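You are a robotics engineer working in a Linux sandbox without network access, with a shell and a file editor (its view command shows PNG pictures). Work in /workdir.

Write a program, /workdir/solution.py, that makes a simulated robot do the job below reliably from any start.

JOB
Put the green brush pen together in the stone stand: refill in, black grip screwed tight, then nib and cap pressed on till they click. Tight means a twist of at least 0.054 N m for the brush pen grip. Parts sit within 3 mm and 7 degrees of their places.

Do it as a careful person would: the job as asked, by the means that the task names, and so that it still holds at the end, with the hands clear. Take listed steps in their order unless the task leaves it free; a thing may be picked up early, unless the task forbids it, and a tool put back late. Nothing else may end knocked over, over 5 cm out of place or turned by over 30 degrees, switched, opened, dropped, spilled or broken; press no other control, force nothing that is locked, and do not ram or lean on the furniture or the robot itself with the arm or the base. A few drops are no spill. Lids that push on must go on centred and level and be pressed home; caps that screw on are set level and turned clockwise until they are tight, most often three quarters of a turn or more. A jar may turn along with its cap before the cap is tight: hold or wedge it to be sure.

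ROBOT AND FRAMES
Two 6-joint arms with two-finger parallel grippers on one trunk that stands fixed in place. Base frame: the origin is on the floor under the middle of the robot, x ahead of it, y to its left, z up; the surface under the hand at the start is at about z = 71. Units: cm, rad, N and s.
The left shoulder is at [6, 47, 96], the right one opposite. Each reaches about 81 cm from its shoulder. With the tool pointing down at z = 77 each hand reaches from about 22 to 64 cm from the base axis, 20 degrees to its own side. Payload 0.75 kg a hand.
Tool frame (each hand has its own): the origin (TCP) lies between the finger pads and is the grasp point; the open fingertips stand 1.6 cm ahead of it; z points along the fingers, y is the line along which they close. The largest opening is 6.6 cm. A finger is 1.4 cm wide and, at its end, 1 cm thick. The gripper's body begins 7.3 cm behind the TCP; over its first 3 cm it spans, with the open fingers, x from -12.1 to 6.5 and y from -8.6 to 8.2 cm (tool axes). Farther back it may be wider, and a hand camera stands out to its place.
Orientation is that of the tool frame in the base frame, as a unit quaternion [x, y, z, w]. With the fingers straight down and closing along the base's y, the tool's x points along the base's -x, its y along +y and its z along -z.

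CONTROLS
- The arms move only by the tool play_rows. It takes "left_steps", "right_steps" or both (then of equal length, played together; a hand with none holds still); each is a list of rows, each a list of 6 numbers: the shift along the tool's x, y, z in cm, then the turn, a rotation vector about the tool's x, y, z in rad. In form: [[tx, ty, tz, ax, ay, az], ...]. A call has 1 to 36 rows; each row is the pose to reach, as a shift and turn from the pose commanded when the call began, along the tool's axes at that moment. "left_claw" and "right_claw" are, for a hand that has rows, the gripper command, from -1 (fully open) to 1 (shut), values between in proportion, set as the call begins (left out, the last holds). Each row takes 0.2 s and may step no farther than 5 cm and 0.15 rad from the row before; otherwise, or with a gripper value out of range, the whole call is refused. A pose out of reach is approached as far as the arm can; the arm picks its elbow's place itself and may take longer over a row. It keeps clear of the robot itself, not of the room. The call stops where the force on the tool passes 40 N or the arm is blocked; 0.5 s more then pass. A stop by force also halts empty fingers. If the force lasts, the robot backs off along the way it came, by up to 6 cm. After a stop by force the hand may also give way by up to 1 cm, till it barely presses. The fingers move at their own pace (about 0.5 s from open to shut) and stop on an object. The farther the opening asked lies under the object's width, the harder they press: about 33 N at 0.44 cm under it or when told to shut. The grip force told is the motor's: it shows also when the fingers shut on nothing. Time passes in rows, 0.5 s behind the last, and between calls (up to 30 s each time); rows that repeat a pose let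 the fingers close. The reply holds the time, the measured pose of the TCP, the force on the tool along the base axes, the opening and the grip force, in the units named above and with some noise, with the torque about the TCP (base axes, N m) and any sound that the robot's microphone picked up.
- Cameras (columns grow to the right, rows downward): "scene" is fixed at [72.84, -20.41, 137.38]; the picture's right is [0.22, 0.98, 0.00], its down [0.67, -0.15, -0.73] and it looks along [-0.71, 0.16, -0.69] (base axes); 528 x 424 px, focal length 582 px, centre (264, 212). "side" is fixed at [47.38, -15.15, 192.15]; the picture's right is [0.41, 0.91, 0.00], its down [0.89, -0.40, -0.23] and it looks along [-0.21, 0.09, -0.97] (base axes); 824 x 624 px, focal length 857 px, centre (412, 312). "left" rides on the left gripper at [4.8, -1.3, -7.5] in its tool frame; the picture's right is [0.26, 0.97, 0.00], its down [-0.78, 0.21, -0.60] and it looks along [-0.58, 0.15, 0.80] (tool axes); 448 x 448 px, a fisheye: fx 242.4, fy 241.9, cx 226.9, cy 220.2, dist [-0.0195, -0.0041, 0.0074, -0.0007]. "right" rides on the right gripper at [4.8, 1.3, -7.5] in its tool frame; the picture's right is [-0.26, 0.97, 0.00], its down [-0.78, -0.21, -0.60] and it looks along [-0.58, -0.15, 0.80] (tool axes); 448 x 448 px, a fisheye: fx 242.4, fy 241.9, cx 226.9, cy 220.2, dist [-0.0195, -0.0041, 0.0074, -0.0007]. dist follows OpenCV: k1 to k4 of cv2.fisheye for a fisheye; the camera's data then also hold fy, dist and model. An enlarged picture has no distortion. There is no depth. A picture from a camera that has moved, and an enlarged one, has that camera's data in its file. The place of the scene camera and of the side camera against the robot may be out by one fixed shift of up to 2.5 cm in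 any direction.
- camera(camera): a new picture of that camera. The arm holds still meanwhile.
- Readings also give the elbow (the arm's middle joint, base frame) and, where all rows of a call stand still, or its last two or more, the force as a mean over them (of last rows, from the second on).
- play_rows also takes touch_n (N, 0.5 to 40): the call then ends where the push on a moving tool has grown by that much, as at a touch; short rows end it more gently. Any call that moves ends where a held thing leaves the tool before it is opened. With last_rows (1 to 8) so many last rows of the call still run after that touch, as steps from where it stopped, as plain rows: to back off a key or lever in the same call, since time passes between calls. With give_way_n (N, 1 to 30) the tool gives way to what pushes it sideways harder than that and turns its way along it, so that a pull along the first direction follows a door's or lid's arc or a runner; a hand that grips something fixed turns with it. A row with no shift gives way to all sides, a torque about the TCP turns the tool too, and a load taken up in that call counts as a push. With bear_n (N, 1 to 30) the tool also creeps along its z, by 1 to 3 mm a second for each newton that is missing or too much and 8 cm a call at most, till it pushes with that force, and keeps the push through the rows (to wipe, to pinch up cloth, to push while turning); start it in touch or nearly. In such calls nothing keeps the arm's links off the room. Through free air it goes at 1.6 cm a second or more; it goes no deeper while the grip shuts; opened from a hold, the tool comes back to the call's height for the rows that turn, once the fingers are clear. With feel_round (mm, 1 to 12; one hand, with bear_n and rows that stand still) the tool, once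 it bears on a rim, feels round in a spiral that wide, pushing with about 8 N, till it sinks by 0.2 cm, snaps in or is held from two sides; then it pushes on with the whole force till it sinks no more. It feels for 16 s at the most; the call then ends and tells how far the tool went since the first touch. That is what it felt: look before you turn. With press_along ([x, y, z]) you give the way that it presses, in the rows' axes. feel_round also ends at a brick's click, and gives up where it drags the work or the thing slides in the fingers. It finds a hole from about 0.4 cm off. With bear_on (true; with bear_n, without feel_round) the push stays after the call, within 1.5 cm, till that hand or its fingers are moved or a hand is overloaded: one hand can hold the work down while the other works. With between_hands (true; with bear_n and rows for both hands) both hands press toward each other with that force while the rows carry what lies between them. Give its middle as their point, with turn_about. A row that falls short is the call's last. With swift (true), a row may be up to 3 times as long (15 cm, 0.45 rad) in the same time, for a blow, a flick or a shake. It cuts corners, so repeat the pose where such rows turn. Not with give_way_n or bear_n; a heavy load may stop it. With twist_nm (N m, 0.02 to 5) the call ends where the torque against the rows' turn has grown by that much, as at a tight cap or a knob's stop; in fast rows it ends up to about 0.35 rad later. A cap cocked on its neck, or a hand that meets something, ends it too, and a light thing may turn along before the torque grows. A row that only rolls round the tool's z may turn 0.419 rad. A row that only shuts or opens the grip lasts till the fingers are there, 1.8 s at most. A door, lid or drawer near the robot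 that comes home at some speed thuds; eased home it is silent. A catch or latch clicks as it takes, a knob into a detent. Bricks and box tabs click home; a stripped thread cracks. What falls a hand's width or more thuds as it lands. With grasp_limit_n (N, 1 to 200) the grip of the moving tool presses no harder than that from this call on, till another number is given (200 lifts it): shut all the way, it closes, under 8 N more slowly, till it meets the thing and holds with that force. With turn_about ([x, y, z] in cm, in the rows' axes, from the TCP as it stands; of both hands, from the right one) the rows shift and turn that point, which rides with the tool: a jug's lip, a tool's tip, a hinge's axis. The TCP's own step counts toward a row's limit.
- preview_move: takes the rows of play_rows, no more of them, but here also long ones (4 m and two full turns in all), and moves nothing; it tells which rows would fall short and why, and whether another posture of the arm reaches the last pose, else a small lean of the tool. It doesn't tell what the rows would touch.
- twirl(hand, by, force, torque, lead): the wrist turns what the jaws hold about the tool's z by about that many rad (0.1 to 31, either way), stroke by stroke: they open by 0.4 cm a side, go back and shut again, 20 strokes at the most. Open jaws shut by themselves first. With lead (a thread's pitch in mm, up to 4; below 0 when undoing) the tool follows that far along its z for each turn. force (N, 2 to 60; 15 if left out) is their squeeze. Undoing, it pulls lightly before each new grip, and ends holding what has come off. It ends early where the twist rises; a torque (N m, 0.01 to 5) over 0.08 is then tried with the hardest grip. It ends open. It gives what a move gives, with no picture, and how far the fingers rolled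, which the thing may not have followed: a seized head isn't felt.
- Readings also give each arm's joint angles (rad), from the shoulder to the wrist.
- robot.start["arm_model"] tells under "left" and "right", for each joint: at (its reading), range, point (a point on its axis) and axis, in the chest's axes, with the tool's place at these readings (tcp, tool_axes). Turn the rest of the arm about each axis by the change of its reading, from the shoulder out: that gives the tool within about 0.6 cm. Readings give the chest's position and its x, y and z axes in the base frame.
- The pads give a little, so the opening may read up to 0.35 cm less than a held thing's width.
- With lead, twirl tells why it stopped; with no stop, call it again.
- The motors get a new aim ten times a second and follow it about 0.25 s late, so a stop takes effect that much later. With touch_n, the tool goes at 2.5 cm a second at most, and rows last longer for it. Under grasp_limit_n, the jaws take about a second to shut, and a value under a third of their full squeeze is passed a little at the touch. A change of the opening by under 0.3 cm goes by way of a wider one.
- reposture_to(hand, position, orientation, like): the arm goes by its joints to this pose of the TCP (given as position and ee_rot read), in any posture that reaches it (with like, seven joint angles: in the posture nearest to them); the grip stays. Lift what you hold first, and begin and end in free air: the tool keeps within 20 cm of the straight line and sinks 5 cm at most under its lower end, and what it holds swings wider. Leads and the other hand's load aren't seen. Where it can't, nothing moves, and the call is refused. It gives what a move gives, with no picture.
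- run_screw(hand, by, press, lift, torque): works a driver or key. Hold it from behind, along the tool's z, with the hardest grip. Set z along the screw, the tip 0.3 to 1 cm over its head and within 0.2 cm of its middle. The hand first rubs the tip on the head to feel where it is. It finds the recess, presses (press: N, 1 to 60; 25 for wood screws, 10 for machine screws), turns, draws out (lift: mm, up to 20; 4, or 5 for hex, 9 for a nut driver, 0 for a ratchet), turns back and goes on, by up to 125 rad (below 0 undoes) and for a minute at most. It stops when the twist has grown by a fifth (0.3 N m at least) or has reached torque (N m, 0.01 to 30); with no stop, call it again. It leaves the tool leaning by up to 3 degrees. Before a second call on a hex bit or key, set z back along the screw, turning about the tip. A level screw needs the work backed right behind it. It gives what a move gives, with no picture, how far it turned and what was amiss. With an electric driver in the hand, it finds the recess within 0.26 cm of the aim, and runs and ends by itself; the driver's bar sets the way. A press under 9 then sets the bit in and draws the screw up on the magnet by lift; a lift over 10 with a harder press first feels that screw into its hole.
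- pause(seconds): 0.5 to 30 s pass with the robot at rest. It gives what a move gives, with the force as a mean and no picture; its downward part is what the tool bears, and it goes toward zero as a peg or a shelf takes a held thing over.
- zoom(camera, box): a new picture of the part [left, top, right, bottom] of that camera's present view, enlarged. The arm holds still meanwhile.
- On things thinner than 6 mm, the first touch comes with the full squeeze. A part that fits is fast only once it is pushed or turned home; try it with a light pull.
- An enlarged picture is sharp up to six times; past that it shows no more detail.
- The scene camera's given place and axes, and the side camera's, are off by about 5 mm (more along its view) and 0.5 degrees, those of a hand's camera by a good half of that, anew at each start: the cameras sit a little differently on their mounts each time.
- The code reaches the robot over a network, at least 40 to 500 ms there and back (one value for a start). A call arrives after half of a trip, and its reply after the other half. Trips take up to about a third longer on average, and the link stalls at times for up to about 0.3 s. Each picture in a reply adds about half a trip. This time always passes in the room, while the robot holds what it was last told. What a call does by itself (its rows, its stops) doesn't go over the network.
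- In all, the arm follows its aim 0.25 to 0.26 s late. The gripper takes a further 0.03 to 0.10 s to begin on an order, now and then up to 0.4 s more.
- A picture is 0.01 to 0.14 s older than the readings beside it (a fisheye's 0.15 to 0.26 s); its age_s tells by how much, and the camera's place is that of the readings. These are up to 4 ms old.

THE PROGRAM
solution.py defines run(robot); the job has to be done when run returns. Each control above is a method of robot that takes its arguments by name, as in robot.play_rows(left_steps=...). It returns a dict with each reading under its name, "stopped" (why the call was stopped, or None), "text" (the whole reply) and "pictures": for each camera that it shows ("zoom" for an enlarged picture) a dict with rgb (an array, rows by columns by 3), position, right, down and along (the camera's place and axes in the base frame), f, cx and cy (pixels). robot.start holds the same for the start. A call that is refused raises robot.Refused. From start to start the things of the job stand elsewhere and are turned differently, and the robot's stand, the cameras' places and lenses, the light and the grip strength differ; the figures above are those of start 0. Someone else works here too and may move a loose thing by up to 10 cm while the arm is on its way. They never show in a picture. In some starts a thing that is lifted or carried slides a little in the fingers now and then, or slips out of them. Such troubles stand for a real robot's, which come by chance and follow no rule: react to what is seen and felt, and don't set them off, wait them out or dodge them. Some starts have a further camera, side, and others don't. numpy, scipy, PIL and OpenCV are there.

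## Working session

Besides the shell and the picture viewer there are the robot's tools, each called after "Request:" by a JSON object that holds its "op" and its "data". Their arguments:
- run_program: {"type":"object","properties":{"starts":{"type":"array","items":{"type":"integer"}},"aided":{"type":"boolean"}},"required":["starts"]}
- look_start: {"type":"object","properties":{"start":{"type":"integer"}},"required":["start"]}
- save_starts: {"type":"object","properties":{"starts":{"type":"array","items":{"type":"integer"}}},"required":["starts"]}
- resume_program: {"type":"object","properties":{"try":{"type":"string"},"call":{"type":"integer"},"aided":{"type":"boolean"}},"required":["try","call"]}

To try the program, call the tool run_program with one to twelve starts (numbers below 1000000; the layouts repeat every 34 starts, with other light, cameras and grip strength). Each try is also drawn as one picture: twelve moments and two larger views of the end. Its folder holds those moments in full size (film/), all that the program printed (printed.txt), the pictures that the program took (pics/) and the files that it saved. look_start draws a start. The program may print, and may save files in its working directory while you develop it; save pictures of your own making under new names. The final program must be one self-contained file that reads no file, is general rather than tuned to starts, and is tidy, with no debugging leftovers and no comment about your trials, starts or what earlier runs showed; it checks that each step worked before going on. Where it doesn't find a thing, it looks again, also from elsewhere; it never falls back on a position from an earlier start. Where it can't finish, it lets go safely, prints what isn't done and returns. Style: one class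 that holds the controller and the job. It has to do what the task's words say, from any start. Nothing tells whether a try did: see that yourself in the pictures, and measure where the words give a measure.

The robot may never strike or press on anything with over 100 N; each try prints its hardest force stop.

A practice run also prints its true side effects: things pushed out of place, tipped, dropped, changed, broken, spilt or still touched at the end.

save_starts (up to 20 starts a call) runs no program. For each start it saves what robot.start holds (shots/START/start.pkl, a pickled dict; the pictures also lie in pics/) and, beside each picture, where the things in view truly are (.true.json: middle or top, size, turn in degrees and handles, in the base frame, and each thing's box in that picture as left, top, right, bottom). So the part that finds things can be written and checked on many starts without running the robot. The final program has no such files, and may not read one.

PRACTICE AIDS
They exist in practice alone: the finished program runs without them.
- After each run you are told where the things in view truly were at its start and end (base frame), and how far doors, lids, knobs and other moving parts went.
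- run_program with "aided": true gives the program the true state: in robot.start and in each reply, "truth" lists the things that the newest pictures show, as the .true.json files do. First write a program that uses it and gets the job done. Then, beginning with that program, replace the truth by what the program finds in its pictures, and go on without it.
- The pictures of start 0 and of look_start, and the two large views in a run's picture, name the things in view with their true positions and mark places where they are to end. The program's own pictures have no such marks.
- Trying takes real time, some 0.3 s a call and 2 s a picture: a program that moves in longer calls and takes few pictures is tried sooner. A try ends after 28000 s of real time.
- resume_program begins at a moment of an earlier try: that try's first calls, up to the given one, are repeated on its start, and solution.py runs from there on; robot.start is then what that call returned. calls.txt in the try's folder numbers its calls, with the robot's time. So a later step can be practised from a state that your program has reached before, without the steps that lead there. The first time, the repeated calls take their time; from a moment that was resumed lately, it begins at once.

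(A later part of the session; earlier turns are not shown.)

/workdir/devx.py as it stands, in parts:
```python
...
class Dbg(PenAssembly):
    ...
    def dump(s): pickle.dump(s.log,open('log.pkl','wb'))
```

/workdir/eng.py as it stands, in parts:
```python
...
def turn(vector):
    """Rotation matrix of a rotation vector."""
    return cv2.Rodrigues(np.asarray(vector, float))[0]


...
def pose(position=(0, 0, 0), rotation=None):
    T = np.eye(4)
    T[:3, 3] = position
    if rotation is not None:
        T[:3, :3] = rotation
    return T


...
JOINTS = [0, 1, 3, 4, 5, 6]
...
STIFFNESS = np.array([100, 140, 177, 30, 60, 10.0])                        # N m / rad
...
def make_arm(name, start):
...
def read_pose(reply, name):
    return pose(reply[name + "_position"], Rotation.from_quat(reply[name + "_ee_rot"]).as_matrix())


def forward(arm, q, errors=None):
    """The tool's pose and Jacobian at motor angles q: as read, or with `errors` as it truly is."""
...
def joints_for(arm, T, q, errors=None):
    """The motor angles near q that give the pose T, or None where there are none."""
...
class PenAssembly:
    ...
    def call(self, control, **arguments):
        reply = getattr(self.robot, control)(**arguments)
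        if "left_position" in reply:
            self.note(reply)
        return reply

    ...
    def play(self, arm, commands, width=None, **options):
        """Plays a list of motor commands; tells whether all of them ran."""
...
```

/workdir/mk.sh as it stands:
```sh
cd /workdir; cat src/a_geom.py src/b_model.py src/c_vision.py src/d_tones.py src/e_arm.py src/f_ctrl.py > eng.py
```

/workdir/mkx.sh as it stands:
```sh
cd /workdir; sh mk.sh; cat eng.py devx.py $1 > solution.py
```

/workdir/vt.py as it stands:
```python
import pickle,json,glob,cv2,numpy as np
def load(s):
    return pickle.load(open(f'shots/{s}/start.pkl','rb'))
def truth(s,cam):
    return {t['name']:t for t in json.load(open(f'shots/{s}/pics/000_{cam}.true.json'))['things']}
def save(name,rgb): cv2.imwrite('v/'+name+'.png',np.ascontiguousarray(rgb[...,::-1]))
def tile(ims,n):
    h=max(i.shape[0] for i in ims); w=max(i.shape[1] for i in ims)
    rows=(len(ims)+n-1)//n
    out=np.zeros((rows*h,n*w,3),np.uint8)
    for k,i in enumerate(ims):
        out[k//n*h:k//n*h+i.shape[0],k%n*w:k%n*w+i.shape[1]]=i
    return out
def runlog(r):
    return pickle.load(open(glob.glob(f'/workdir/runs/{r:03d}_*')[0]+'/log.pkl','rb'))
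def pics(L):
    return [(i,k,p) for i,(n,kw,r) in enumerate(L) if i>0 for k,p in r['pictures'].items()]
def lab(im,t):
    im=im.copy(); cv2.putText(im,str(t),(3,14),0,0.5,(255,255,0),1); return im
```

View /workdir/v/t.png

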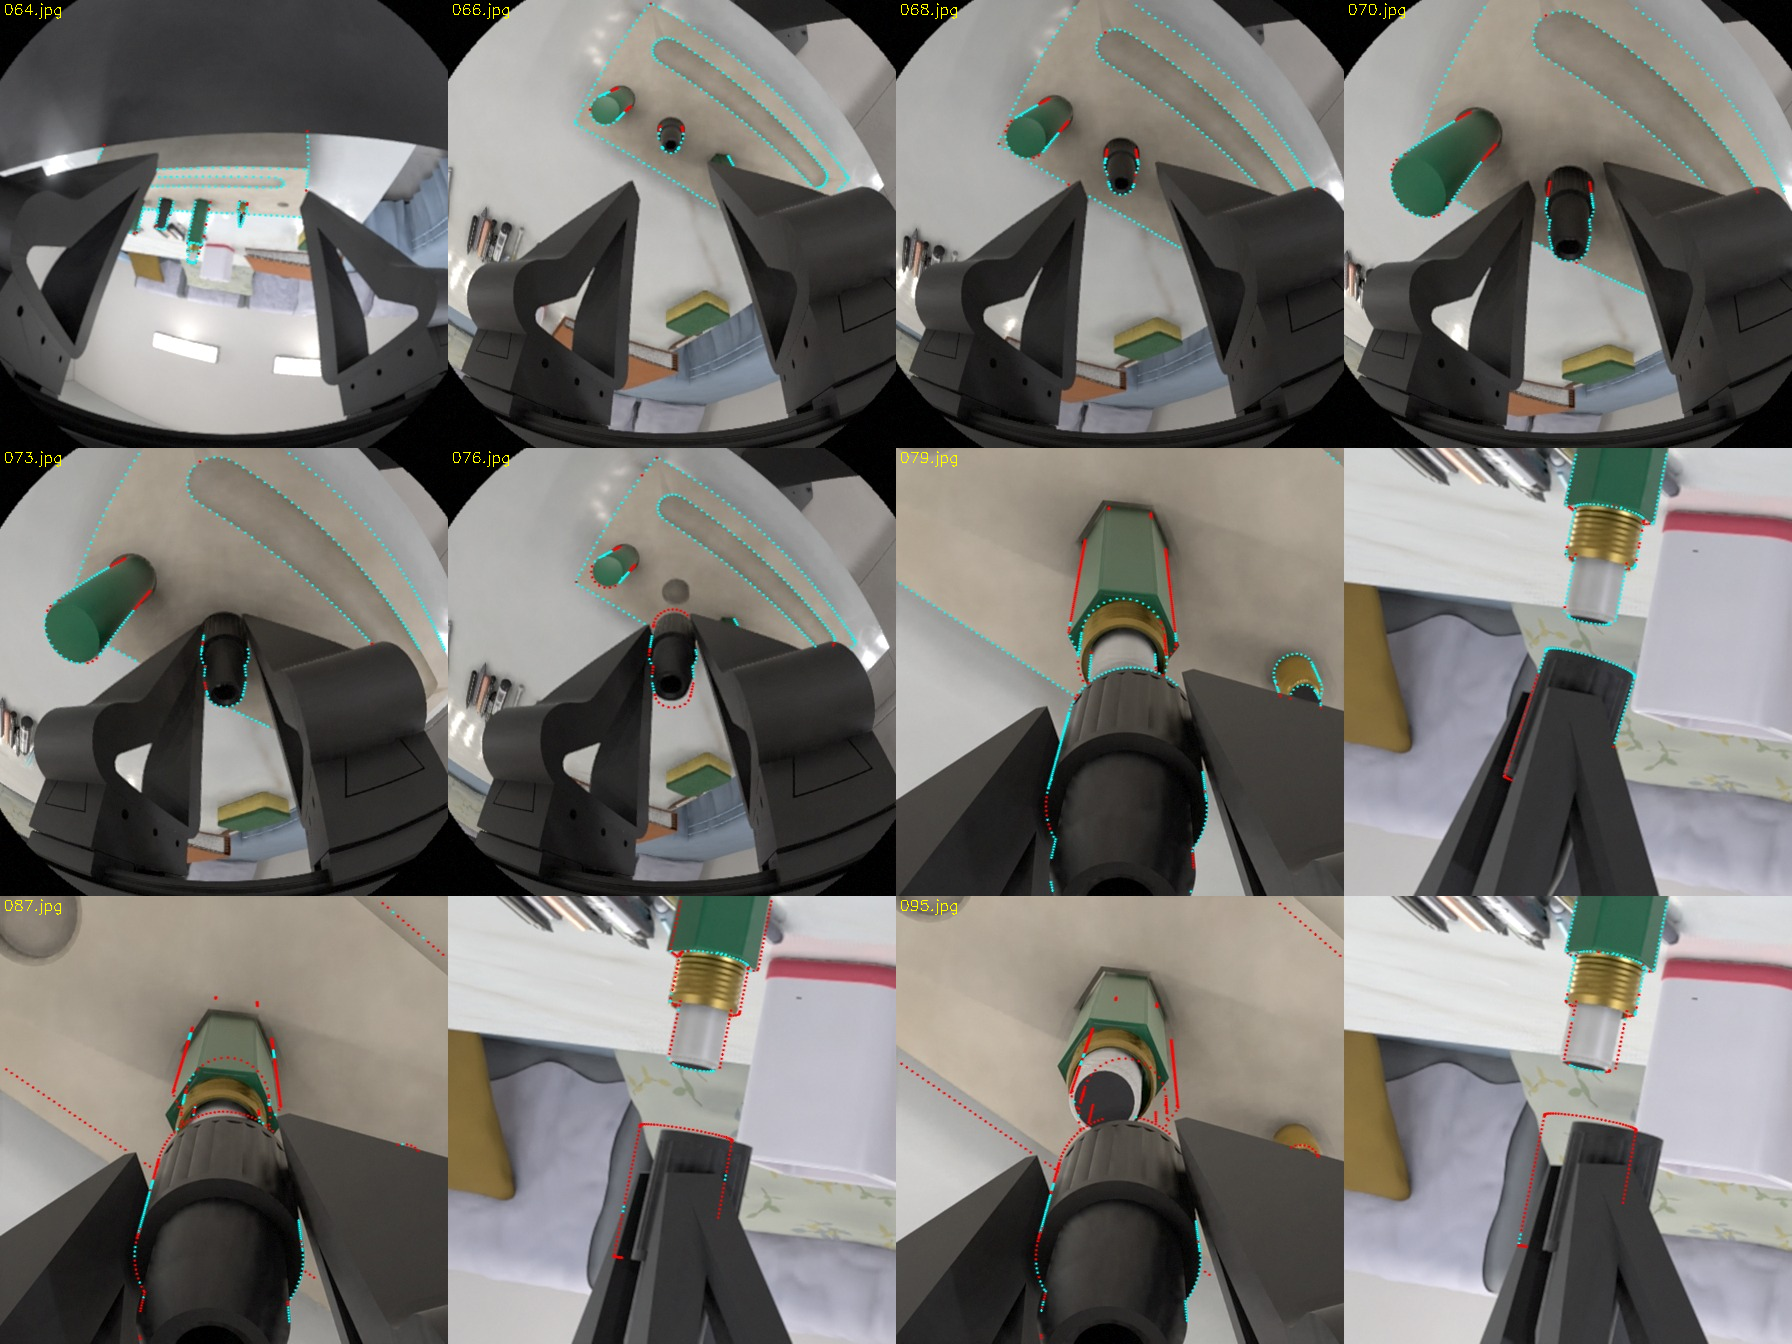

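```bash
cd /workdir && python3 - <<'E'
from eng import *
from vt import *
np.set_printoptions(precision=3,suppress=True,linewidth=200)
L=runlog(8)
st=runlog(7)[0][2]; arm=make_arm('right',st)
print(arm.zero,arm.limits.T,arm.points,arm.axes,sep='\n')
for i,(n,kw,r) in enumerate(L):
    if n=='play_rows' and 'right_steps' in kw:
        q=np.array(r['right_joint angles'])[JOINTS]; T=read_pose(r,'right'); wr=T[:3,3]-20*T[:3,2]
        print(i+62,q,r['right_position'],'wrist dist %.1f'%np.linalg.norm(wr-arm.points[1]),r['right_ft_force'],r['clock'],len(kw['right_steps']))
for e in np.arange(0,1.3,.1):
    q=arm.zero.copy(); q[2]=e; T=forward(arm,q)[0]; print('%.1f %.1f'%(e,np.linalg.norm(T[:3,3]-20*T[:3,2]-arm.points[1])),end=' | ')
E
```

```text
[ 1.046  0.192  1.292 -0.001  1.67   1.044]
[[-3.054 -1.815  0.035 -3.054 -1.833 -3.054]
 [ 3.054  1.222  3.107  3.054  2.199  3.054]]
[[  5.99 -47.02  91.19]
 [  5.99 -47.02  96.  ]
 [ 11.79 -37.   124.31]
 [ 21.78 -19.76 126.04]
 [ 26.78 -11.14 126.9 ]
 [ 26.72 -11.26 116.43]]
[[ 0.     0.     1.   ]
 [-0.865  0.501  0.   ]
 [-0.865  0.501  0.   ]
 [ 0.499  0.862  0.086]
 [-0.865  0.501 -0.001]
 [-0.005 -0.012 -1.   ]]
65 [ 0.901  0.71   1.157 -0.077  1.311  0.019] [39.5, -7.09, 86.18] wrist dist 53.7 [-3.8, -3.1, 0.6] 126.6 13
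67 [ 0.901  0.768  1.227 -0.082  1.178  0.017] [39.42, -7.29, 81.21] wrist dist 52.7 [-4.2, -7.2, -1.0] 130.4 8
69 [ 0.901  0.848  1.227 -0.084  1.107  0.021] [39.45, -7.24, 76.94] wrist dist 52.8 [3.4, 4.3, 1.7] 134.4 11
71 [ 0.901  0.848  1.227 -0.086  1.105  0.021] [39.48, -7.19, 76.95] wrist dist 52.7 [0.9, 0.2, 0.9] 137.3 6
72 [ 0.901  0.848  1.227 -0.084  1.103  0.019] [39.47, -7.16, 76.96] wrist dist 52.8 [-3.1, -5.1, 0.5] 139.4 3
74 [ 0.902  0.827  1.22  -0.086  1.148  0.019] [39.3, -7.39, 78.27] wrist dist 52.8 [3.7, 3.5, -3.6] 143.4 11
75 [ 0.901  0.73   1.162 -0.084  1.318  0.01 ] [39.26, -7.56, 85.07] wrist dist 53.6 [-2.9, -3.4, -4.8] 146.5 11
77 [ 0.96   0.894  0.824 -0.084  1.461  0.063] [39.5, -2.05, 85.84] wrist dist 57.6 [-3.6, -5.4, -1.3] 150.0 9
80 [ 0.951  1.094  0.447 -0.07   1.752  0.056] [39.85, -1.93, 85.69] wrist dist 60.2 [7.1, 10.1, 3.2] 154.6 9
81 [ 0.951  1.121  0.391 -0.066  1.787  0.054] [39.84, -1.82, 85.83] wrist dist 60.3 [9.5, 13.1, 1.1] 157.0 7
82 [ 0.951  1.169  0.316 -0.065  1.833  0.051] [39.74, -1.9, 85.15] wrist dist 60.5 [-0.9, -1.6, -2.3] 159.2 7
83 [ 0.951  1.168  0.293 -0.065  1.854  0.051] [39.69, -1.86, 85.94] wrist dist 60.6 [6.1, 8.0, 4.7] 161.5 7
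84 [ 0.951  1.182  0.246 -0.065  1.873  0.052] [39.83, -1.69, 86.45] wrist dist 60.6 [-4.7, -7.5, 2.0] 163.8 7
85 [ 0.951  1.185  0.246 -0.065  1.881  0.056] [39.72, -1.82, 86.24] wrist dist 60.6 [-5.2, -7.9, 2.9] 166.4 9
88 [ 0.951  1.201  0.262 -0.065  1.871  0.056] [39.6, -1.98, 85.02] wrist dist 60.6 [5.3, 6.6, -1.6] 170.8 8
89 [ 0.955  1.093  0.475 -0.07   1.742  0.061] [39.47, -2.06, 84.96] wrist dist 60.0 [3.7, 3.2, -1.4] 172.9 6
90 [ 0.955  1.1    0.449 -0.075  1.754  0.061] [39.68, -1.94, 85.33] wrist dist 60.1 [-6.8, -10.0, -2.7] 175.4 7
91 [ 0.955  1.121  0.384 -0.077  1.789  0.058] [39.84, -1.7, 85.97] wrist dist 60.4 [-9.8, -13.6, -1.4] 177.4 6
92 [ 0.955  1.187  0.307 -0.077  1.84   0.056] [39.64, -2.01, 84.49] wrist dist 60.5 [-3.6, -5.2, -4.6] 180.2 8
93 [ 0.955  1.204  0.215 -0.075  1.89   0.054] [39.79, -1.74, 86.1] wrist dist 60.6 [0.7, 2.3, 0.0] 182.9 9
96 [ 0.955  1.223  0.237 -0.075  1.868  0.052] [39.73, -1.87, 84.27] wrist dist 60.6 [4.6, 6.0, -3.6] 189.2 17
99 [ 0.955  1.21   0.241 -0.073  1.861  0.056] [39.91, -1.65, 85.04] wrist dist 60.6 [-4.7, -7.2, 2.1] 193.7 10
102 [ 0.955  1.229  0.218 -0.073  1.873  0.058] [39.81, -1.71, 84.51] wrist dist 60.6 [-1.5, -2.0, -2.4] 198.1 8
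105 [ 0.953  1.197  0.243 -0.072  1.85   0.059] [40.07, -1.38, 85.66] wrist dist 60.6 [-5.9, -7.4, 2.5] 202.3 8
0.0 60.3 | 0.1 60.5 | 0.2 60.6 | 0.3 60.5 | 0.4 60.3 | 0.5 59.9 | 0.6 59.4 | 0.7 58.7 | 0.8 57.9 | 0.9 56.9 | 1.0 55.8 | 1.1 54.5 | 1.2 53.1 | 
```

```bash
cd /workdir && cat > an3.py <<'E'
import sys
from eng import *
from vt import runlog
np.set_printoptions(precision=1,suppress=True,linewidth=220)
h=sys.argv[1]
L=runlog(7)+runlog(8)[1:]
st=L[0][2]; arm=make_arm(h,st)
print(st[h+'_ft_force'],st[h+'_wrist_torque'],st[h+'_ee_rot'],st[h+'_position'])
cmd=arm.command; q=np.array(st[h+'_joint angles'])[JOINTS]; qc=q.copy()
def wd(T): return np.linalg.norm(T[:3,3]-20*T[:3,2]-arm.points[1])
for i,(n,kw,r) in enumerate(L):
    if n!='play_rows' or h+'_steps' not in kw: continue
    q0=q
    q=np.array(r[h+'_joint angles'])[JOINTS]
    rows=kw[h+'_steps']
    qs=[];Ts=[]
    for row in rows:
        T=cmd@pose(row[:3],turn(row[3:])); x=joints_for(arm,T,qc); qc=qc if x is None else x; qs.append(qc);Ts.append(T)
    cmd=T
    Tm,J=forward(arm,q); F=np.array(r[h+'_ft_force']); M=np.array(r[h+'_wrist_torque'])
    tau=-J.T@np.r_[F/100,M-np.cross(.2*Tm[:3,2],F)]
    print(i,'e %.2f'%q[2],'moved',((q-q0)*1e3)[[1,2,4]],'lead run',((qs[-2]-q)*1e3)[[1,2,4]],'end',((qs[-1]-q)*1e3)[[1,2,4]],'tau/K',(tau/STIFFNESS*1e3)[[1,2,4]],'wd cmd %.2f %.2f meas %.2f'%(wd(Ts[-2]),wd(Ts[-1]),wd(Tm)))
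E
python3 an3.py right
```

```text
[-0.7, -0.7, -0.9] [0.05, -0.02, 0.0] [-0.001, 1.0, -0.006, -0.003] [26.68, -11.34, 106.93]
5 e 1.89 moved [-155.  593. -626.] lead run [-18.    7.6  -7.6] end [-1.  -1.4 -2.6] tau/K [-1.1 -2.8  5. ] wd cmd 40.07 40.28 meas 40.24
7 e 2.14 moved [  87.  255. -545.] lead run [11.1  9.6 -3.9] end [-4.1  1.2  1.3] tau/K [-2.1 -2.3  5. ] wd cmd 33.90 34.12 meas 34.15
23 e 2.15 moved [204.  10. 101.] lead run [ 4.2 -3.5  3.1] end [-11.    5.1  -1.1] tau/K [-1.5 -4.3 -0. ] wd cmd 33.98 33.77 meas 33.90
65 e 1.16 moved [ 382. -993.  711.] lead run [ 7.1  2.1 -7.9] end [ -6.4   9.5 -11.3] tau/K [ 3.8 -3.  -4.6] wd cmd 53.70 53.60 meas 53.73
67 e 1.23 moved [  58.   70. -133.] lead run [14.8  0.7 -2. ] end [ 1.5 -4.3 -0.1] tau/K [ 1.5 -5.5  5.2] wd cmd 52.70 52.78 meas 52.71
69 e 1.23 moved [ 80.   0. -71.] lead run [  8.7   2.2 -11.7] end [ -6.7   5.5 -10. ] tau/K [ 3.6  5.1 -5.7] wd cmd 52.68 52.63 meas 52.71
71 e 1.23 moved [ 0.  0. -2.] lead run [-3.2 -1.9 -5.3] end [-3.2 -2.  -1.1] tau/K [ 1.1  0.1 -5.4] wd cmd 52.74 52.74 meas 52.71
72 e 1.23 moved [ 0.  0. -2.] lead run [-3.2 -2.   0.9] end [-3.2 -2.   0.9] tau/K [ 2.3 -4.1 -0. ] wd cmd 52.74 52.74 meas 52.71
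74 e 1.22 moved [-21.  -7.  45.] lead run [-32.3  -2.6  -0.9] end [-18.    0.2  -4.4] tau/K [-15.7  -2.5  -3. ] wd cmd 52.86 52.81 meas 52.82
75 e 1.16 moved [-97. -58. 170.] lead run [-31.5  -5.6   2.3] end [-17.2  -2.7  -1.2] tau/K [-14.5  -9.5   1.8] wd cmd 53.74 53.70 meas 53.66
77 e 0.82 moved [ 164. -338.  143.] lead run [3.9 0.3 0.3] end [-12.8   4.8  -4.2] tau/K [ 0.7 -2.6  3.4] wd cmd 57.63 57.58 meas 57.63
80 e 0.45 moved [ 200. -377.  291.] lead run [ -5.1  27.1 -11. ] end [-20.5  30.2 -14.6] tau/K [ 2.9  2.9 -5.5] wd cmd 60.01 60.00 meas 60.12
81 e 0.39 moved [ 27. -56.  35.] lead run [-17.5  49.2 -21.3] end [-30.6  49.2 -24.9] tau/K [-8.4 -1.4 -5. ] wd cmd 60.14 60.14 meas 60.31
82 e 0.32 moved [ 48. -75.  46.] lead run [-41.7  77.7 -37.6] end [-54.8  77.6 -41.1] tau/K [-7.3 -2.5  3.3] wd cmd 60.30 60.30 meas 60.49
83 e 0.29 moved [ -1. -23.  21.] lead run [-22.3  12.5  -6.1] end [-9.2 12.4 -9.6] tau/K [12.1  5.2 -2.6] wd cmd 60.50 60.50 meas 60.52
84 e 0.25 moved [ 14. -47.  19.] lead run [ -5.   49.3 -26.5] end [-17.2  49.1 -22.8] tau/K [16.3  6.6  3.1] wd cmd 60.52 60.52 meas 60.58
85 e 0.25 moved [3. 0. 8.] lead run [14.   5.4 -3.3] end [ 1.8  5.  -6.7] tau/K [21.1  8.7  4.8] wd cmd 60.57 60.57 meas 60.58
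88 e 0.26 moved [ 16.  16. -10.] lead run [  4.2 -13.    0.8] end [-10.6 -13.1   4.5] tau/K [-13.8  -5.6  -4.1] wd cmd 60.57 60.57 meas 60.56
89 e 0.47 moved [-108.  213. -129.] lead run [-33.4   5.4  -4.7] end [-19.1   2.5  -2.9] tau/K [-10.9  -4.   -4.9] wd cmd 59.98 59.99 meas 60.01
90 e 0.45 moved [  7. -26.  12.] lead run [-45.7  30.3 -18.3] end [-29.2  30.2 -16.4] tau/K [-1.2 -2.1  5.9] wd cmd 59.99 59.99 meas 60.11
91 e 0.38 moved [ 21. -65.  35.] lead run [-37.1  69.5 -33.8] end [-37.1  69.5 -38.1] tau/K [7.8 1.2 5.1] wd cmd 60.09 60.09 meas 60.33
92 e 0.31 moved [ 66. -77.  51.] lead run [-44.9  64.8 -31.5] end [-63.8  64.8 -35.8] tau/K [-14.1  -5.4   4.6] wd cmd 60.36 60.36 meas 60.50
93 e 0.21 moved [ 17. -92.  50.] lead run [-63.9  86.  -39.8] end [-46.9  85.8 -44.1] tau/K [-3.4 -2.  -4.2] wd cmd 60.51 60.51 meas 60.59
96 e 0.24 moved [ 19.  22. -22.] lead run [  2.3 -20.2   2.1] end [-18.1 -18.2   5.4] tau/K [-21.9  -9.2  -5. ] wd cmd 60.59 60.59 meas 60.58
99 e 0.24 moved [-13.   4.  -7.] lead run [22.2 -1.9 -6.2] end [ 2.7 -1.6 -2. ] tau/K [15.9  6.6  3.8] wd cmd 60.58 60.58 meas 60.58
102 e 0.22 moved [ 19. -23.  12.] lead run [-16.3  28.7 -27.3] end [-36.5  30.5 -23.9] tau/K [-8.6 -3.3  0.6] wd cmd 60.57 60.57 meas 60.59
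105 e 0.24 moved [-32.  25. -23.] lead run [ 37.8 -23.   11.4] end [ 17.8 -21.7  15.1] tau/K [18.9  7.8  4.3] wd cmd 60.59 60.59 meas 60.58
```

```bash
cd /workdir && cat > x3.py <<'E'
def run(robot):
    d=Dbg(robot)
    try: go(d)
    finally: d.dump()
def go(d):
    np.set_printoptions(precision=1,suppress=True,linewidth=220)
    a=d.arms['right']
    def show(tag,qc,q0):
        r=d.reply; q=np.array(r['right_joint angles'])[JOINTS]
        Tm,J=forward(a,q); F=np.array(r.get('right_mean force',r['right_ft_force'])); M=np.array(r['right_wrist_torque'])
        tau=-J.T@np.r_[F/100,M-np.cross(.2*Tm[:3,2],F)]
        tw=-forward(a,q)[1][:3].T@F/100
        Jw=J[:3]+np.cross(J[3:].T,-20*Tm[:3,2]).T
        print(d.n,tag,'cmd',(qc-q0)*1e3,'q',(q-q0)*1e3,'exact',((a.q-q0)*1e3)[[1,2,4]],'tau3/K',(-Jw.T@F/100/STIFFNESS*1e3)[:3],'F',r['right_ft_force'],r.get('right_mean force'),flush=True)
    for e,sh,p,use in ((.7,.85,1.55,0),(.7,.85,1.55,1),(1.3,.55,1.0,1)):
        q0=np.array([.9,sh,e,0,p,0.])
        if use:
            T=forward(a,q0)[0]
            d.call('reposture_to',hand='right',position=list(map(float,T[:3,3])),orientation=list(map(float,Rotation.from_matrix(T[:3,:3]).as_quat()))); a.command=T
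        else: d.play(a,list(np.linspace(a.q,q0,20)[1:])+[q0]*5)
        show('arrive',q0,q0)
        def step(tag,dq,n=5):
            qc=q0+np.array(dq)*1e-3; d.play(a,[qc]*n); show(tag,qc,q0)
        for k in range(2): step('hold',[0]*6)
        for k in range(2):
            step('sh',[0,-20,0,0,0,0]); step('sh',[0,0,0,0,0,0])
        for v in (10,20,10,0,-10,-20,-10,0): step('el',[0,-10,v,0,0,0])
        for v in (20,40,20,0,-20,-40,-20,0): step('weak',[0,-10-v/2,v,0,-v/2,0])
E
sh mkx.sh x3.py
```

```text
(no output)
```

Request:
{"op": "run_program", "data": {"starts": [11], "aided": true}}

```text
start 11: the program ran to its end; ended at 132 s after 69 calls; force stops 0; side effects: none; picture: runs/009_start11/film.png
truly, at the start (base frame, cm): ink refill middle [39.0, 7.6, 78.2], turned -90.0 degrees; brush pen grip middle [39.0, -7.0, 77.1], turned -90.0 degrees; brush nib middle [39.0, 3.0, 76.3], turned -90.0 degrees; green brush pen cap middle [39.0, -11.6, 77.4], turned -90.0 degrees; brush pen barrel middle [39.0, -2.0, 77.4], turned -90.0 degrees; stone pen stand middle [37.0, -2.0, 73.3], turned -90.0 degrees; sponge middle [62.0, 14.0, 72.6]
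truly, at the end (base frame, cm): ink refill middle [39.0, 7.6, 78.2], turned -90.0 degrees; brush pen grip middle [39.0, -7.0, 77.1], turned -90.0 degrees; brush nib middle [39.0, 3.0, 76.3], turned -90.0 degrees; green brush pen cap middle [39.0, -11.6, 77.4], turned -90.0 degrees; brush pen barrel middle [39.0, -2.0, 77.4], turned -90.0 degrees; stone pen stand middle [37.0, -2.0, 73.3], turned -90.0 degrees; sponge middle [62.0, 14.0, 72.6]; grey rollerball pen middle [68.4, -13.5, 71.5], turned -92.0 degrees; broad pen nib middle [62.6, -23.4, 71.4], turned to 0.0 degrees (shut 0.0, open 2.0); olive gel pen middle [68.3, -17.1, 71.4], turned -94.0 degrees; long double marker cap middle [65.2, -21.7, 71.6], turned 81.0 degrees; thick black marker middle [68.2, -19.7, 71.8], turned -97.0 degrees; grey twin-tip pen middle [68.7, -24.4, 71.4], turned -100.0 degrees; peach gel pen middle [69.6, -23.5, 71.5], turned -99.0 degrees; black double marker middle [71.7, -22.8, 71.5], turned -99.0 degrees; black brush pen middle [72.3, -21.6, 71.5], turned -98.0 degrees
truly, parts that move: broad pen nib turns from 0 (shut) to 2 (open) degrees: 0 at the start, 0 to 0 on the way, 0 at the end; left table drawer slides from 0 (shut) to 280 (open) mm: 0 at the start, 0 to 0 on the way, 0 at the end
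.3] [8.36, 10.51, 0.04]
55 el cmd [  0. -10.  20.   0.   0.   0.] q [ 1. 21. 21.  0.  2.  3.] exact [22.2 18.5  2.4] tau3/K [  1.  -12.1   7.6] F [8.9, 10.4, 0.3] [8.79, 10.78, 0.11]
56 el cmd [  0. -10.  10.   0.   0.   0.] q [ 1. 21. 19. -3.  2.  3.] exact [22.2 17.4  3.5] tau3/K [  2.  -10.8  -6.6] F [-0.8, -2.3, -2.7] [-0.8, -1.65, -3.49]
57 el cmd [  0. -10.   0.   0.   0.   0.] q [ 1. 21. 11. -3.  2.  3.] exact [20.8 10.7  2.5] tau3/K [  2.7 -11.1 -13.8] F [-4.6, -7.5, -5.9] [-5.41, -7.72, -5.55]
58 el cmd [  0. -10. -10.   0.   0.   0.] q [ 1. 21. -1. -3.  4.  3.] exact [21.6 -3.9  4.8] tau3/K [  3.1  -9.  -13.7] F [-5.5, -8.2, -6.2] [-5.94, -8.5, -5.26]
59 el cmd [  0. -10. -20.   0.   0.   0.] q [  1.  21. -12.  -3.   7.   3.] exact [ 20.1 -11.5   6.5] tau3/K [  1.7  -7.  -11.8] F [-5.0, -7.6, -3.6] [-5.57, -7.58, -4.5]
60 el cmd [  0. -10. -10.   0.   0.   0.] q [  1.  19. -10.  -2.   2.   3.] exact [ 21.3 -13.8   3.2] tau3/K [-2.1 -6.8  8.4] F [7.3, 10.3, 1.7] [7.4, 10.03, 1.49]
61 el cmd [  0. -10.   0.   0.   0.   0.] q [ 1. 19. -7. -2.  0.  3.] exact [19.1 -6.1 -0.6] tau3/K [-1.5 -7.   8.3] F [6.9, 9.4, 0.6] [7.46, 9.91, 1.38]
62 weak cmd [  0. -20.  20.   0. -10.   0.] q [ 1. 19. 14. -2. -3.  3.] exact [18.5 13.1 -3. ] tau3/K [ -0.8 -12.1  10. ] F [10.5, 12.5, 0.6] [10.1, 13.02, 0.87]
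63 weak cmd [  0. -30.  40.   0. -20.   0.] q [  1.  17.  37.  -2. -14.   3.] exact [ 16.9  37.3 -14.6] tau3/K [ -0.5 -24.5  10.3] F [13.9, 16.6, -1.6] [13.85, 17.67, -1.33]
64 weak cmd [  0. -20.  20.   0. -10.   0.] q [  1.  15.  35.  -2. -12.   3.] exact [ 16.6  35.6 -12.7] tau3/K [ -3.6 -21.1 -10.6] F [-2.0, -1.5, -6.4] [-1.25, -0.41, -6.26]
65 weak cmd [  0. -10.   0.   0.   0.   0.] q [ 1. 15. 16. -2. -2.  3.] exact [17.1 15.  -1.6] tau3/K [ -0.4 -10.7 -14.6] F [-7.3, -7.7, -4.8] [-6.5, -8.08, -5.73]
66 weak cmd [  0.   0. -20.   0.  10.   0.] q [ 1. 15. -1. -2.  7.  2.] exact [15.5  0.3  4.9] tau3/K [  0.1  -2.6 -14.2] F [-9.5, -10.2, -4.5] [-8.71, -11.02, -4.53]
67 weak cmd [  0.  10. -40.   0.  20.   0.] q [  1.  17. -24.  -2.  19.   2.] exact [ 17.3 -24.2  21. ] tau3/K [ -0.9   8.2 -13.4] F [-12.4, -14.3, -2.7] [-11.8, -14.62, -2.99]
68 weak cmd [  0.   0. -20.   0.  10.   0.] q [  1.  17. -22.  -2.  19.   2.] exact [ 17.4 -24.   20.7] tau3/K [-0.9  5.6  8.6] F [4.1, 6.5, 3.3] [3.94, 5.26, 3.41]
69 weak cmd [  0. -10.   0.   0.   0.   0.] q [ 1. 17. -3. -2.  7.  3.] exact [17.5 -3.9  7.1] tau3/K [ 0.9 -5.  11.1] F [9.3, 11.7, 2.4] [9.09, 11.18, 2.49]
```

```bash
cd /workdir && cat runs/009_start11/printed.txt
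```

```text
1 arrive cmd [0. 0. 0. 0. 0. 0.] q [ 2. -5.  3.  0.  9.  7.] exact [-4.4  1.7  9.4] tau3/K [-1.5 16.8 -6. ] F [-18.9, -22.6, -4.0] [-18.36, -22.8, -4.22]
2 hold cmd [0. 0. 0. 0. 0. 0.] q [ 2. -5.  2.  0.  9.  7.] exact [-4.   0.5  8.5] tau3/K [-2.9 18.6 -3.8] F [-15.3, -18.3, -2.5] [-16.54, -20.09, -2.86]
3 hold cmd [0. 0. 0. 0. 0. 0.] q [ 2. -5.  0.  0.  9.  7.] exact [-3.2 -1.1  9.3] tau3/K [-3.6 17.1 -2.6] F [-12.9, -16.2, -1.2] [-14.28, -17.03, -2.15]
4 sh cmd [  0. -20.   0.   0.   0.   0.] q [-1. -4. -7.  2.  9.  0.] exact [ -2.  -11.4  10.4] tau3/K [-1.5 -0.9 -3.1] F [1.9, 1.1, 0.2] [-4.09, -4.72, -2.04]
5 sh cmd [0. 0. 0. 0. 0. 0.] q [-1. -5. -2.  2.  0.  0.] exact [-3.1 -4.9  0.4] tau3/K [-0.5 12.6  9. ] F [6.8, 9.3, 6.6] [5.11, 6.58, 5.55]
6 sh cmd [  0. -20.   0.   0.   0.   0.] q [-1. -4. -5.  2.  5. -2.] exact [-1.3 -8.2  6.3] tau3/K [-0.  -4.  -7.1] F [-7.1, -8.8, -4.6] [-7.72, -9.7, -4.6]
7 sh cmd [0. 0. 0. 0. 0. 0.] q [-1. -5. -2.  2.  2.  0.] exact [-2.8 -4.9  2.8] tau3/K [2.  8.2 7.3] F [5.9, 7.4, 4.9] [5.75, 6.65, 4.59]
8 el cmd [  0. -10.  10.   0.   0.   0.] q [-1. -5.  0.  2.  2.  0.] exact [-1.7 -5.   3.6] tau3/K [2.1 5.1 7.3] F [7.4, 9.2, 3.9] [7.55, 8.91, 4.63]
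9 el cmd [  0. -10.  20.   0.   0.   0.] q [-1. -5. 12.  2.  0.  0.] exact [-2.9  8.6  2.8] tau3/K [-0.2  3.4  6. ] F [4.1, 6.5, 2.9] [6.29, 7.96, 3.71]
10 el cmd [  0. -10.  10.   0.   0.   0.] q [-1. -5. 16.  2. -4.  0.] exact [-5.2 16.3 -5.3] tau3/K [ 0.7 -0.9  3.2] F [5.9, 6.5, 2.1] [4.96, 6.03, 1.96]
11 el cmd [  0. -10.   0.   0.   0.   0.] q [-1. -4.  2.  2.  5.  0.] exact [-1.8 -2.6  6.7] tau3/K [ 1.5  2.4 -1.8] F [-1.9, -1.9, -0.7] [-3.69, -5.08, -1.2]
12 el cmd [  0. -10. -10.   0.   0.   0.] q [ -1.  -2. -12.   2.   7.   0.] exact [ -0.9 -14.7   8. ] tau3/K [-1.4  2.4 -9.7] F [-15.8, -19.4, -6.2] [-15.51, -19.11, -6.58]
13 el cmd [  0. -10. -20.   0.   0.   0.] q [ -1.   0. -32.   2.  12.  -2.] exact [ -0.  -31.6  11.5] tau3/K [ 1.1  3.8 -5.6] F [-2.8, -3.7, -0.1] [-10.62, -13.67, -4.25]
14 el cmd [  0. -10. -10.   0.   0.   0.] q [ -1.   0. -32.   2.  12.   0.] exact [  1.  -33.5  12.4] tau3/K [-1.8  5.8 -0.4] F [-4.9, -7.3, -1.6] [-4.45, -5.09, -0.59]
15 el cmd [  0. -10.   0.   0.   0.   0.] q [ -1.  -4. -12.   0.   5.  -2.] exact [ -0.1 -15.6   7.1] tau3/K [1.2 2.4 8. ] F [10.0, 11.8, 4.2] [10.22, 12.51, 5.35]
16 weak cmd [  0. -20.  20.   0. -10.   0.] q [-1. -5.  7.  0. -2.  0.] exact [-2.4  3.4 -0.6] tau3/K [-0.7 -3.4  8.1] F [13.6, 17.2, 4.6] [13.11, 16.69, 5.21]
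17 weak cmd [  0. -30.  40.   0. -20.   0.] q [ -1.  -7.  23.   0. -11.   0.] exact [ -6.5  23.8 -12.4] tau3/K [  2.9 -12.4   6.4] F [15.8, 19.8, 3.6] [16.0, 19.29, 3.9]
18 weak cmd [  0. -20.  20.   0. -10.   0.] q [-1. -5. 19.  0. -9.  0.] exact [ -6.   21.5 -10.6] tau3/K [-0.4 -8.5 -8.5] F [-10.3, -13.0, -6.2] [-6.77, -8.39, -5.11]
19 weak cmd [  0. -10.   0.   0.   0.   0.] q [-1. -4.  7.  0. -2. -2.] exact [-3.2  5.5 -0.2] tau3/K [  1.7  -1.2 -10.2] F [-13.0, -15.9, -6.2] [-13.28, -17.19, -6.45]
20 weak cmd [  0.   0. -20.   0.  10.   0.] q [ -1.   0. -26.   0.  14.  -2.] exact [  0.2 -27.2  14.1] tau3/K [ 0.6 10.6 -8.6] F [-18.9, -24.5, -5.2] [-19.12, -24.22, -6.54]
21 weak cmd [  0.  10. -40.   0.  20.   0.] q [ -1.   7. -42.   0.  21.  -2.] exact [  7.8 -43.9  23.2] tau3/K [ 0.4 13.2 -7.6] F [-19.5, -24.6, -6.1] [-19.98, -25.23, -6.33]
22 weak cmd [  0.   0. -20.   0.  10.   0.] q [ -1.   5. -39.   0.  19.  -2.] exact [  7.1 -41.6  21.5] tau3/K [-0.4 12.2  6.6] F [2.3, 3.8, 4.2] [2.22, 2.91, 4.11]
23 weak cmd [  0. -10.   0.   0.   0.   0.] q [ -1.   3. -18.   0.   9.  -2.] exact [  5.1 -20.8   8.9] tau3/K [-0.1  1.5  8.2] F [10.6, 14.1, 5.0] [10.98, 13.84, 5.48]
24 arrive cmd [0. 0. 0. 0. 0. 0.] q [-1.  3.  5.  0. -2.  0.] exact [ 4.6  3.2 -1. ] tau3/K [ 2.7 11.1  2.6] F [-2.4, -3.8, 1.5] None
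25 hold cmd [0. 0. 0. 0. 0. 0.] q [-1.  9.  3.  0.  0.  0.] exact [9.6 1.  0.6] tau3/K [ 2.4 12.5 -0.6] F [-7.4, -10.3, -0.3] [-7.92, -10.64, -0.5]
26 hold cmd [0. 0. 0. 0. 0. 0.] q [-1.  9.  3.  0.  0.  0.] exact [12.7 -4.   5.1] tau3/K [ 0.5 14.6  0.6] F [-7.4, -9.5, -0.2] [-7.64, -9.76, 0.25]
27 sh cmd [  0. -20.   0.   0.   0.   0.] q [-1.  9.  5.  0.  0.  0.] exact [10.8  1.6  1.4] tau3/K [ 0.4 -7.1 -2. ] F [-0.6, -1.5, -2.7] [1.38, 1.63, -1.19]
28 sh cmd [0. 0. 0. 0. 0. 0.] q [-1.  9. 10. -2. -4. -2.] exact [ 9.2  9.  -3.4] tau3/K [-0.3 10.1  0.2] F [-9.5, -12.6, -1.0] [-5.59, -6.94, 0.11]
29 sh cmd [  0. -20.   0.   0.   0.   0.] q [-1.  9.  9. -2.  0.  0.] exact [11.9  3.8  3.5] tau3/K [-2.7 -4.4 -3.8] F [-0.2, -1.2, -2.4] [-3.04, -3.07, -2.23]
30 sh cmd [0. 0. 0. 0. 0. 0.] q [-1.  9.  7. -2.  3.  0.] exact [9.4 6.8 3. ] tau3/K [-1.6 13.9 -1.3] F [-7.8, -9.8, -0.8] [-10.2, -12.38, -0.88]
31 el cmd [  0. -10.  10.   0.   0.   0.] q [-1.  9.  9. -2.  2.  0.] exact [ 8.  10.9  0.3] tau3/K [-1.7  6.9  8.3] F [8.8, 9.2, 4.7] [7.25, 9.6, 4.93]
32 el cmd [  0. -10.  20.   0.   0.   0.] q [-1.  9. 16. -2.  0. -2.] exact [ 9.5 12.9  1.3] tau3/K [-1.5  4.7  7.5] F [7.8, 8.4, 5.0] [7.34, 9.66, 4.38]
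33 el cmd [  0. -10.  10.   0.   0.   0.] q [-1. 10.  9. -2. 10.  0.] exact [ 9.1 11.6  7.4] tau3/K [-1.7  6.6 -8.4] F [-16.4, -20.3, -5.3] [-15.69, -19.25, -5.01]
34 el cmd [  0. -10.   0.   0.   0.   0.] q [-1. 10.  9. -2.  3.  0.] exact [10.7  8.4  1.9] tau3/K [ 0.   6.4 -1.9] F [-5.5, -7.4, 0.6] [-6.33, -7.97, -1.13]
35 el cmd [  0. -10. -10.   0.   0.   0.] q [-1. 10.  2. -2.  3.  0.] exact [13.7 -3.1  6. ] tau3/K [-0.5  5.  -8.1] F [-14.2, -18.1, -6.0] [-14.35, -17.91, -5.0]
36 el cmd [  0. -10. -20.   0.   0.   0.] q [ -1.  12. -12.  -2.   7.  -2.] exact [ 12.8 -11.9   4.9] tau3/K [ 0.4  4.9 -8.2] F [-13.4, -18.1, -3.9] [-14.76, -18.68, -5.38]
37 el cmd [  0. -10. -10.   0.   0.   0.] q [-1. 12.  2. -2.  2.  0.] exact [13.  -1.6  3.3] tau3/K [ 1.9  0.5 -5.7] F [-13.4, -18.5, -5.9] [-7.99, -10.59, -3.45]
38 el cmd [  0. -10.   0.   0.   0.   0.] q [-1. 10.  5. -2.  3.  0.] exact [11.6  3.   3.7] tau3/K [0.2 4.2 0.7] F [-0.5, 0.4, 1.2] [-1.43, -1.85, 0.42]
39 weak cmd [  0. -20.  20.   0. -10.   0.] q [-1.  9. 16. -2. -4.  0.] exact [11.6 12.3 -0.2] tau3/K [-0.7 -0.4  4.1] F [2.3, 2.5, 0.5] [5.69, 7.35, 2.36]
40 weak cmd [  0. -30.  40.   0. -20.   0.] q [ -1.   7.  37.  -2. -12.   0.] exact [  8.1  34.6 -12.7] tau3/K [-1.1 -9.2  7.5] F [15.3, 18.8, 4.0] [14.88, 19.02, 3.91]
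41 weak cmd [  0. -20.  20.   0. -10.   0.] q [ -1.   9.  33.  -2. -11.   0.] exact [11.  28.  -6.4] tau3/K [ 1.8 -6.7 -8.4] F [-8.0, -11.6, -4.6] [-7.18, -9.55, -4.72]
42 weak cmd [  0. -10.   0.   0.   0.   0.] q [-1. 10. 14. -2.  2.  0.] exact [11.3 11.5  2.7] tau3/K [ 1.4  1.8 -9.9] F [-13.7, -18.8, -6.2] [-14.45, -18.58, -5.78]
43 weak cmd [  0.   0. -20.   0.  10.   0.] q [ -1.  12. -16.  -2.  16.  -2.] exact [ 12.7 -15.9  15.3] tau3/K [ 0.8 13.8 -7.7] F [-19.5, -25.3, -5.9] [-19.41, -24.65, -5.33]
44 weak cmd [  0.  10. -40.   0.  20.   0.] q [ -1.  19. -30.  -2.  23.  -2.] exact [ 21.8 -33.7  24. ] tau3/K [-0.5 13.3 -7.8] F [-19.7, -25.2, -5.6] [-20.13, -25.18, -5.69]
45 weak cmd [  0.   0. -20.   0.  10.   0.] q [ -1.  19. -28.  -2.  21.  -2.] exact [ 21.2 -31.9  22.8] tau3/K [-0.2  9.6  3.3] F [0.5, 2.3, 3.1] [-1.01, -1.22, 1.92]
46 weak cmd [  0. -10.   0.   0.   0.   0.] q [-1. 16. -2. -2.  7.  0.] exact [16.8 -2.1  6.3] tau3/K [-0.6 -0.3  8.2] F [12.2, 14.9, 4.3] [11.69, 14.86, 4.98]
47 arrive cmd [0. 0. 0. 0. 0. 0.] q [-1. 49. -8. -2. 11.  3.] exact [51.  -9.8 11.9] tau3/K [  0.9 -24.   10.7] F [14.7, 18.2, -1.1] None
48 hold cmd [0. 0. 0. 0. 0. 0.] q [-1. 45.  0. -2.  2.  3.] exact [46.1 -0.5  2.8] tau3/K [ -1.7 -24.6  10.1] F [14.2, 16.2, -1.2] [13.96, 18.11, -1.4]
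49 hold cmd [0. 0. 0. 0. 0. 0.] q [-1. 43.  2. -2.  2.  3.] exact [44.5  1.4  1.6] tau3/K [ -1.5 -24.5   7.8] F [12.1, 15.1, -2.4] [12.41, 16.08, -1.98]
50 sh cmd [  0. -20.   0.   0.   0.   0.] q [-1. 24.  4. -2.  4.  3.] exact [24.9  1.7  3.8] tau3/K [  3.6 -26.4   4. ] F [12.0, 13.2, -2.9] [11.29, 13.03, -2.96]
51 sh cmd [0. 0. 0. 0. 0. 0.] q [-1. 22.  4. -3.  0.  3.] exact [23.8  3.3  1.6] tau3/K [ 2.6 -6.7 10.1] F [8.8, 9.9, 1.9] [9.19, 10.72, 1.8]
52 sh cmd [  0. -20.   0.   0.   0.   0.] q [ 1. 22.  6. -5.  0.  3.] exact [22.7  5.9 -1.7] tau3/K [  1.1 -23.9   6.6] F [12.3, 16.6, -1.7] [11.79, 14.55, -1.85]
53 sh cmd [0. 0. 0. 0. 0. 0.] q [ 1. 22.  6.  0.  2.  3.] exact [23.1  3.6  3. ] tau3/K [-2.6 -6.  -2.6] F [-0.8, -0.5, -2.1] [-0.31, 0.44, -1.66]
54 el cmd [  0. -10.  10.   0.   0.   0.] q [ 1. 21.  9.  0.  2.  3.] exact [22.6  7.9  2.7] tau3/K [  0.1 -12.3   7. ] F [7.0, 9.0, -1.3] [8.36, 10.51, 0.04]
55 el cmd [  0. -10.  20.   0.   0.   0.] q [ 1. 21. 21.  0.  2.  3.] exact [22.2 18.5  2.4] tau3/K [  1.  -12.1   7.6] F [8.9, 10.4, 0.3] [8.79, 10.78, 0.11]
56 el cmd [  0. -10.  10.   0.   0.   0.] q [ 1. 21. 19. -3.  2.  3.] exact [22.2 17.4  3.5] tau3/K [  2.  -10.8  -6.6] F [-0.8, -2.3, -2.7] [-0.8, -1.65, -3.49]
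57 el cmd [  0. -10.   0.   0.   0.   0.] q [ 1. 21. 11. -3.  2.  3.] exact [20.8 10.7  2.5] tau3/K [  2.7 -11.1 -13.8] F [-4.6, -7.5, -5.9] [-5.41, -7.72, -5.55]
58 el cmd [  0. -10. -10.   0.   0.   0.] q [ 1. 21. -1. -3.  4.  3.] exact [21.6 -3.9  4.8] tau3/K [  3.1  -9.  -13.7] F [-5.5, -8.2, -6.2] [-5.94, -8.5, -5.26]
59 el cmd [  0. -10. -20.   0.   0.   0.] q [  1.  21. -12.  -3.   7.   3.] exact [ 20.1 -11.5   6.5] tau3/K [  1.7  -7.  -11.8] F [-5.0, -7.6, -3.6] [-5.57, -7.58, -4.5]
60 el cmd [  0. -10. -10.   0.   0.   0.] q [  1.  19. -10.  -2.   2.   3.] exact [ 21.3 -13.8   3.2] tau3/K [-2.1 -6.8  8.4] F [7.3, 10.3, 1.7] [7.4, 10.03, 1.49]
61 el cmd [  0. -10.   0.   0.   0.   0.] q [ 1. 19. -7. -2.  0.  3.] exact [19.1 -6.1 -0.6] tau3/K [-1.5 -7.   8.3] F [6.9, 9.4, 0.6] [7.46, 9.91, 1.38]
62 weak cmd [  0. -20.  20.   0. -10.   0.] q [ 1. 19. 14. -2. -3.  3.] exact [18.5 13.1 -3. ] tau3/K [ -0.8 -12.1  10. ] F [10.5, 12.5, 0.6] [10.1, 13.02, 0.87]
63 weak cmd [  0. -30.  40.   0. -20.   0.] q [  1.  17.  37.  -2. -14.   3.] exact [ 16.9  37.3 -14.6] tau3/K [ -0.5 -24.5  10.3] F [13.9, 16.6, -1.6] [13.85, 17.67, -1.33]
64 weak cmd [  0. -20.  20.   0. -10.   0.] q [  1.  15.  35.  -2. -12.   3.] exact [ 16.6  35.6 -12.7] tau3/K [ -3.6 -21.1 -10.6] F [-2.0, -1.5, -6.4] [-1.25, -0.41, -6.26]
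65 weak cmd [  0. -10.   0.   0.   0.   0.] q [ 1. 15. 16. -2. -2.  3.] exact [17.1 15.  -1.6] tau3/K [ -0.4 -10.7 -14.6] F [-7.3, -7.7, -4.8] [-6.5, -8.08, -5.73]
66 weak cmd [  0.   0. -20.   0.  10.   0.] q [ 1. 15. -1. -2.  7.  2.] exact [15.5  0.3  4.9] tau3/K [  0.1  -2.6 -14.2] F [-9.5, -10.2, -4.5] [-8.71, -11.02, -4.53]
67 weak cmd [  0.  10. -40.   0.  20.   0.] q [  1.  17. -24.  -2.  19.   2.] exact [ 17.3 -24.2  21. ] tau3/K [ -0.9   8.2 -13.4] F [-12.4, -14.3, -2.7] [-11.8, -14.62, -2.99]
68 weak cmd [  0.   0. -20.   0.  10.   0.] q [  1.  17. -22.  -2.  19.   2.] exact [ 17.4 -24.   20.7] tau3/K [-0.9  5.6  8.6] F [4.1, 6.5, 3.3] [3.94, 5.26, 3.41]
69 weak cmd [  0. -10.   0.   0.   0.   0.] q [ 1. 17. -3. -2.  7.  3.] exact [17.5 -3.9  7.1] tau3/K [ 0.9 -5.  11.1] F [9.3, 11.7, 2.4] [9.09, 11.18, 2.49]
```

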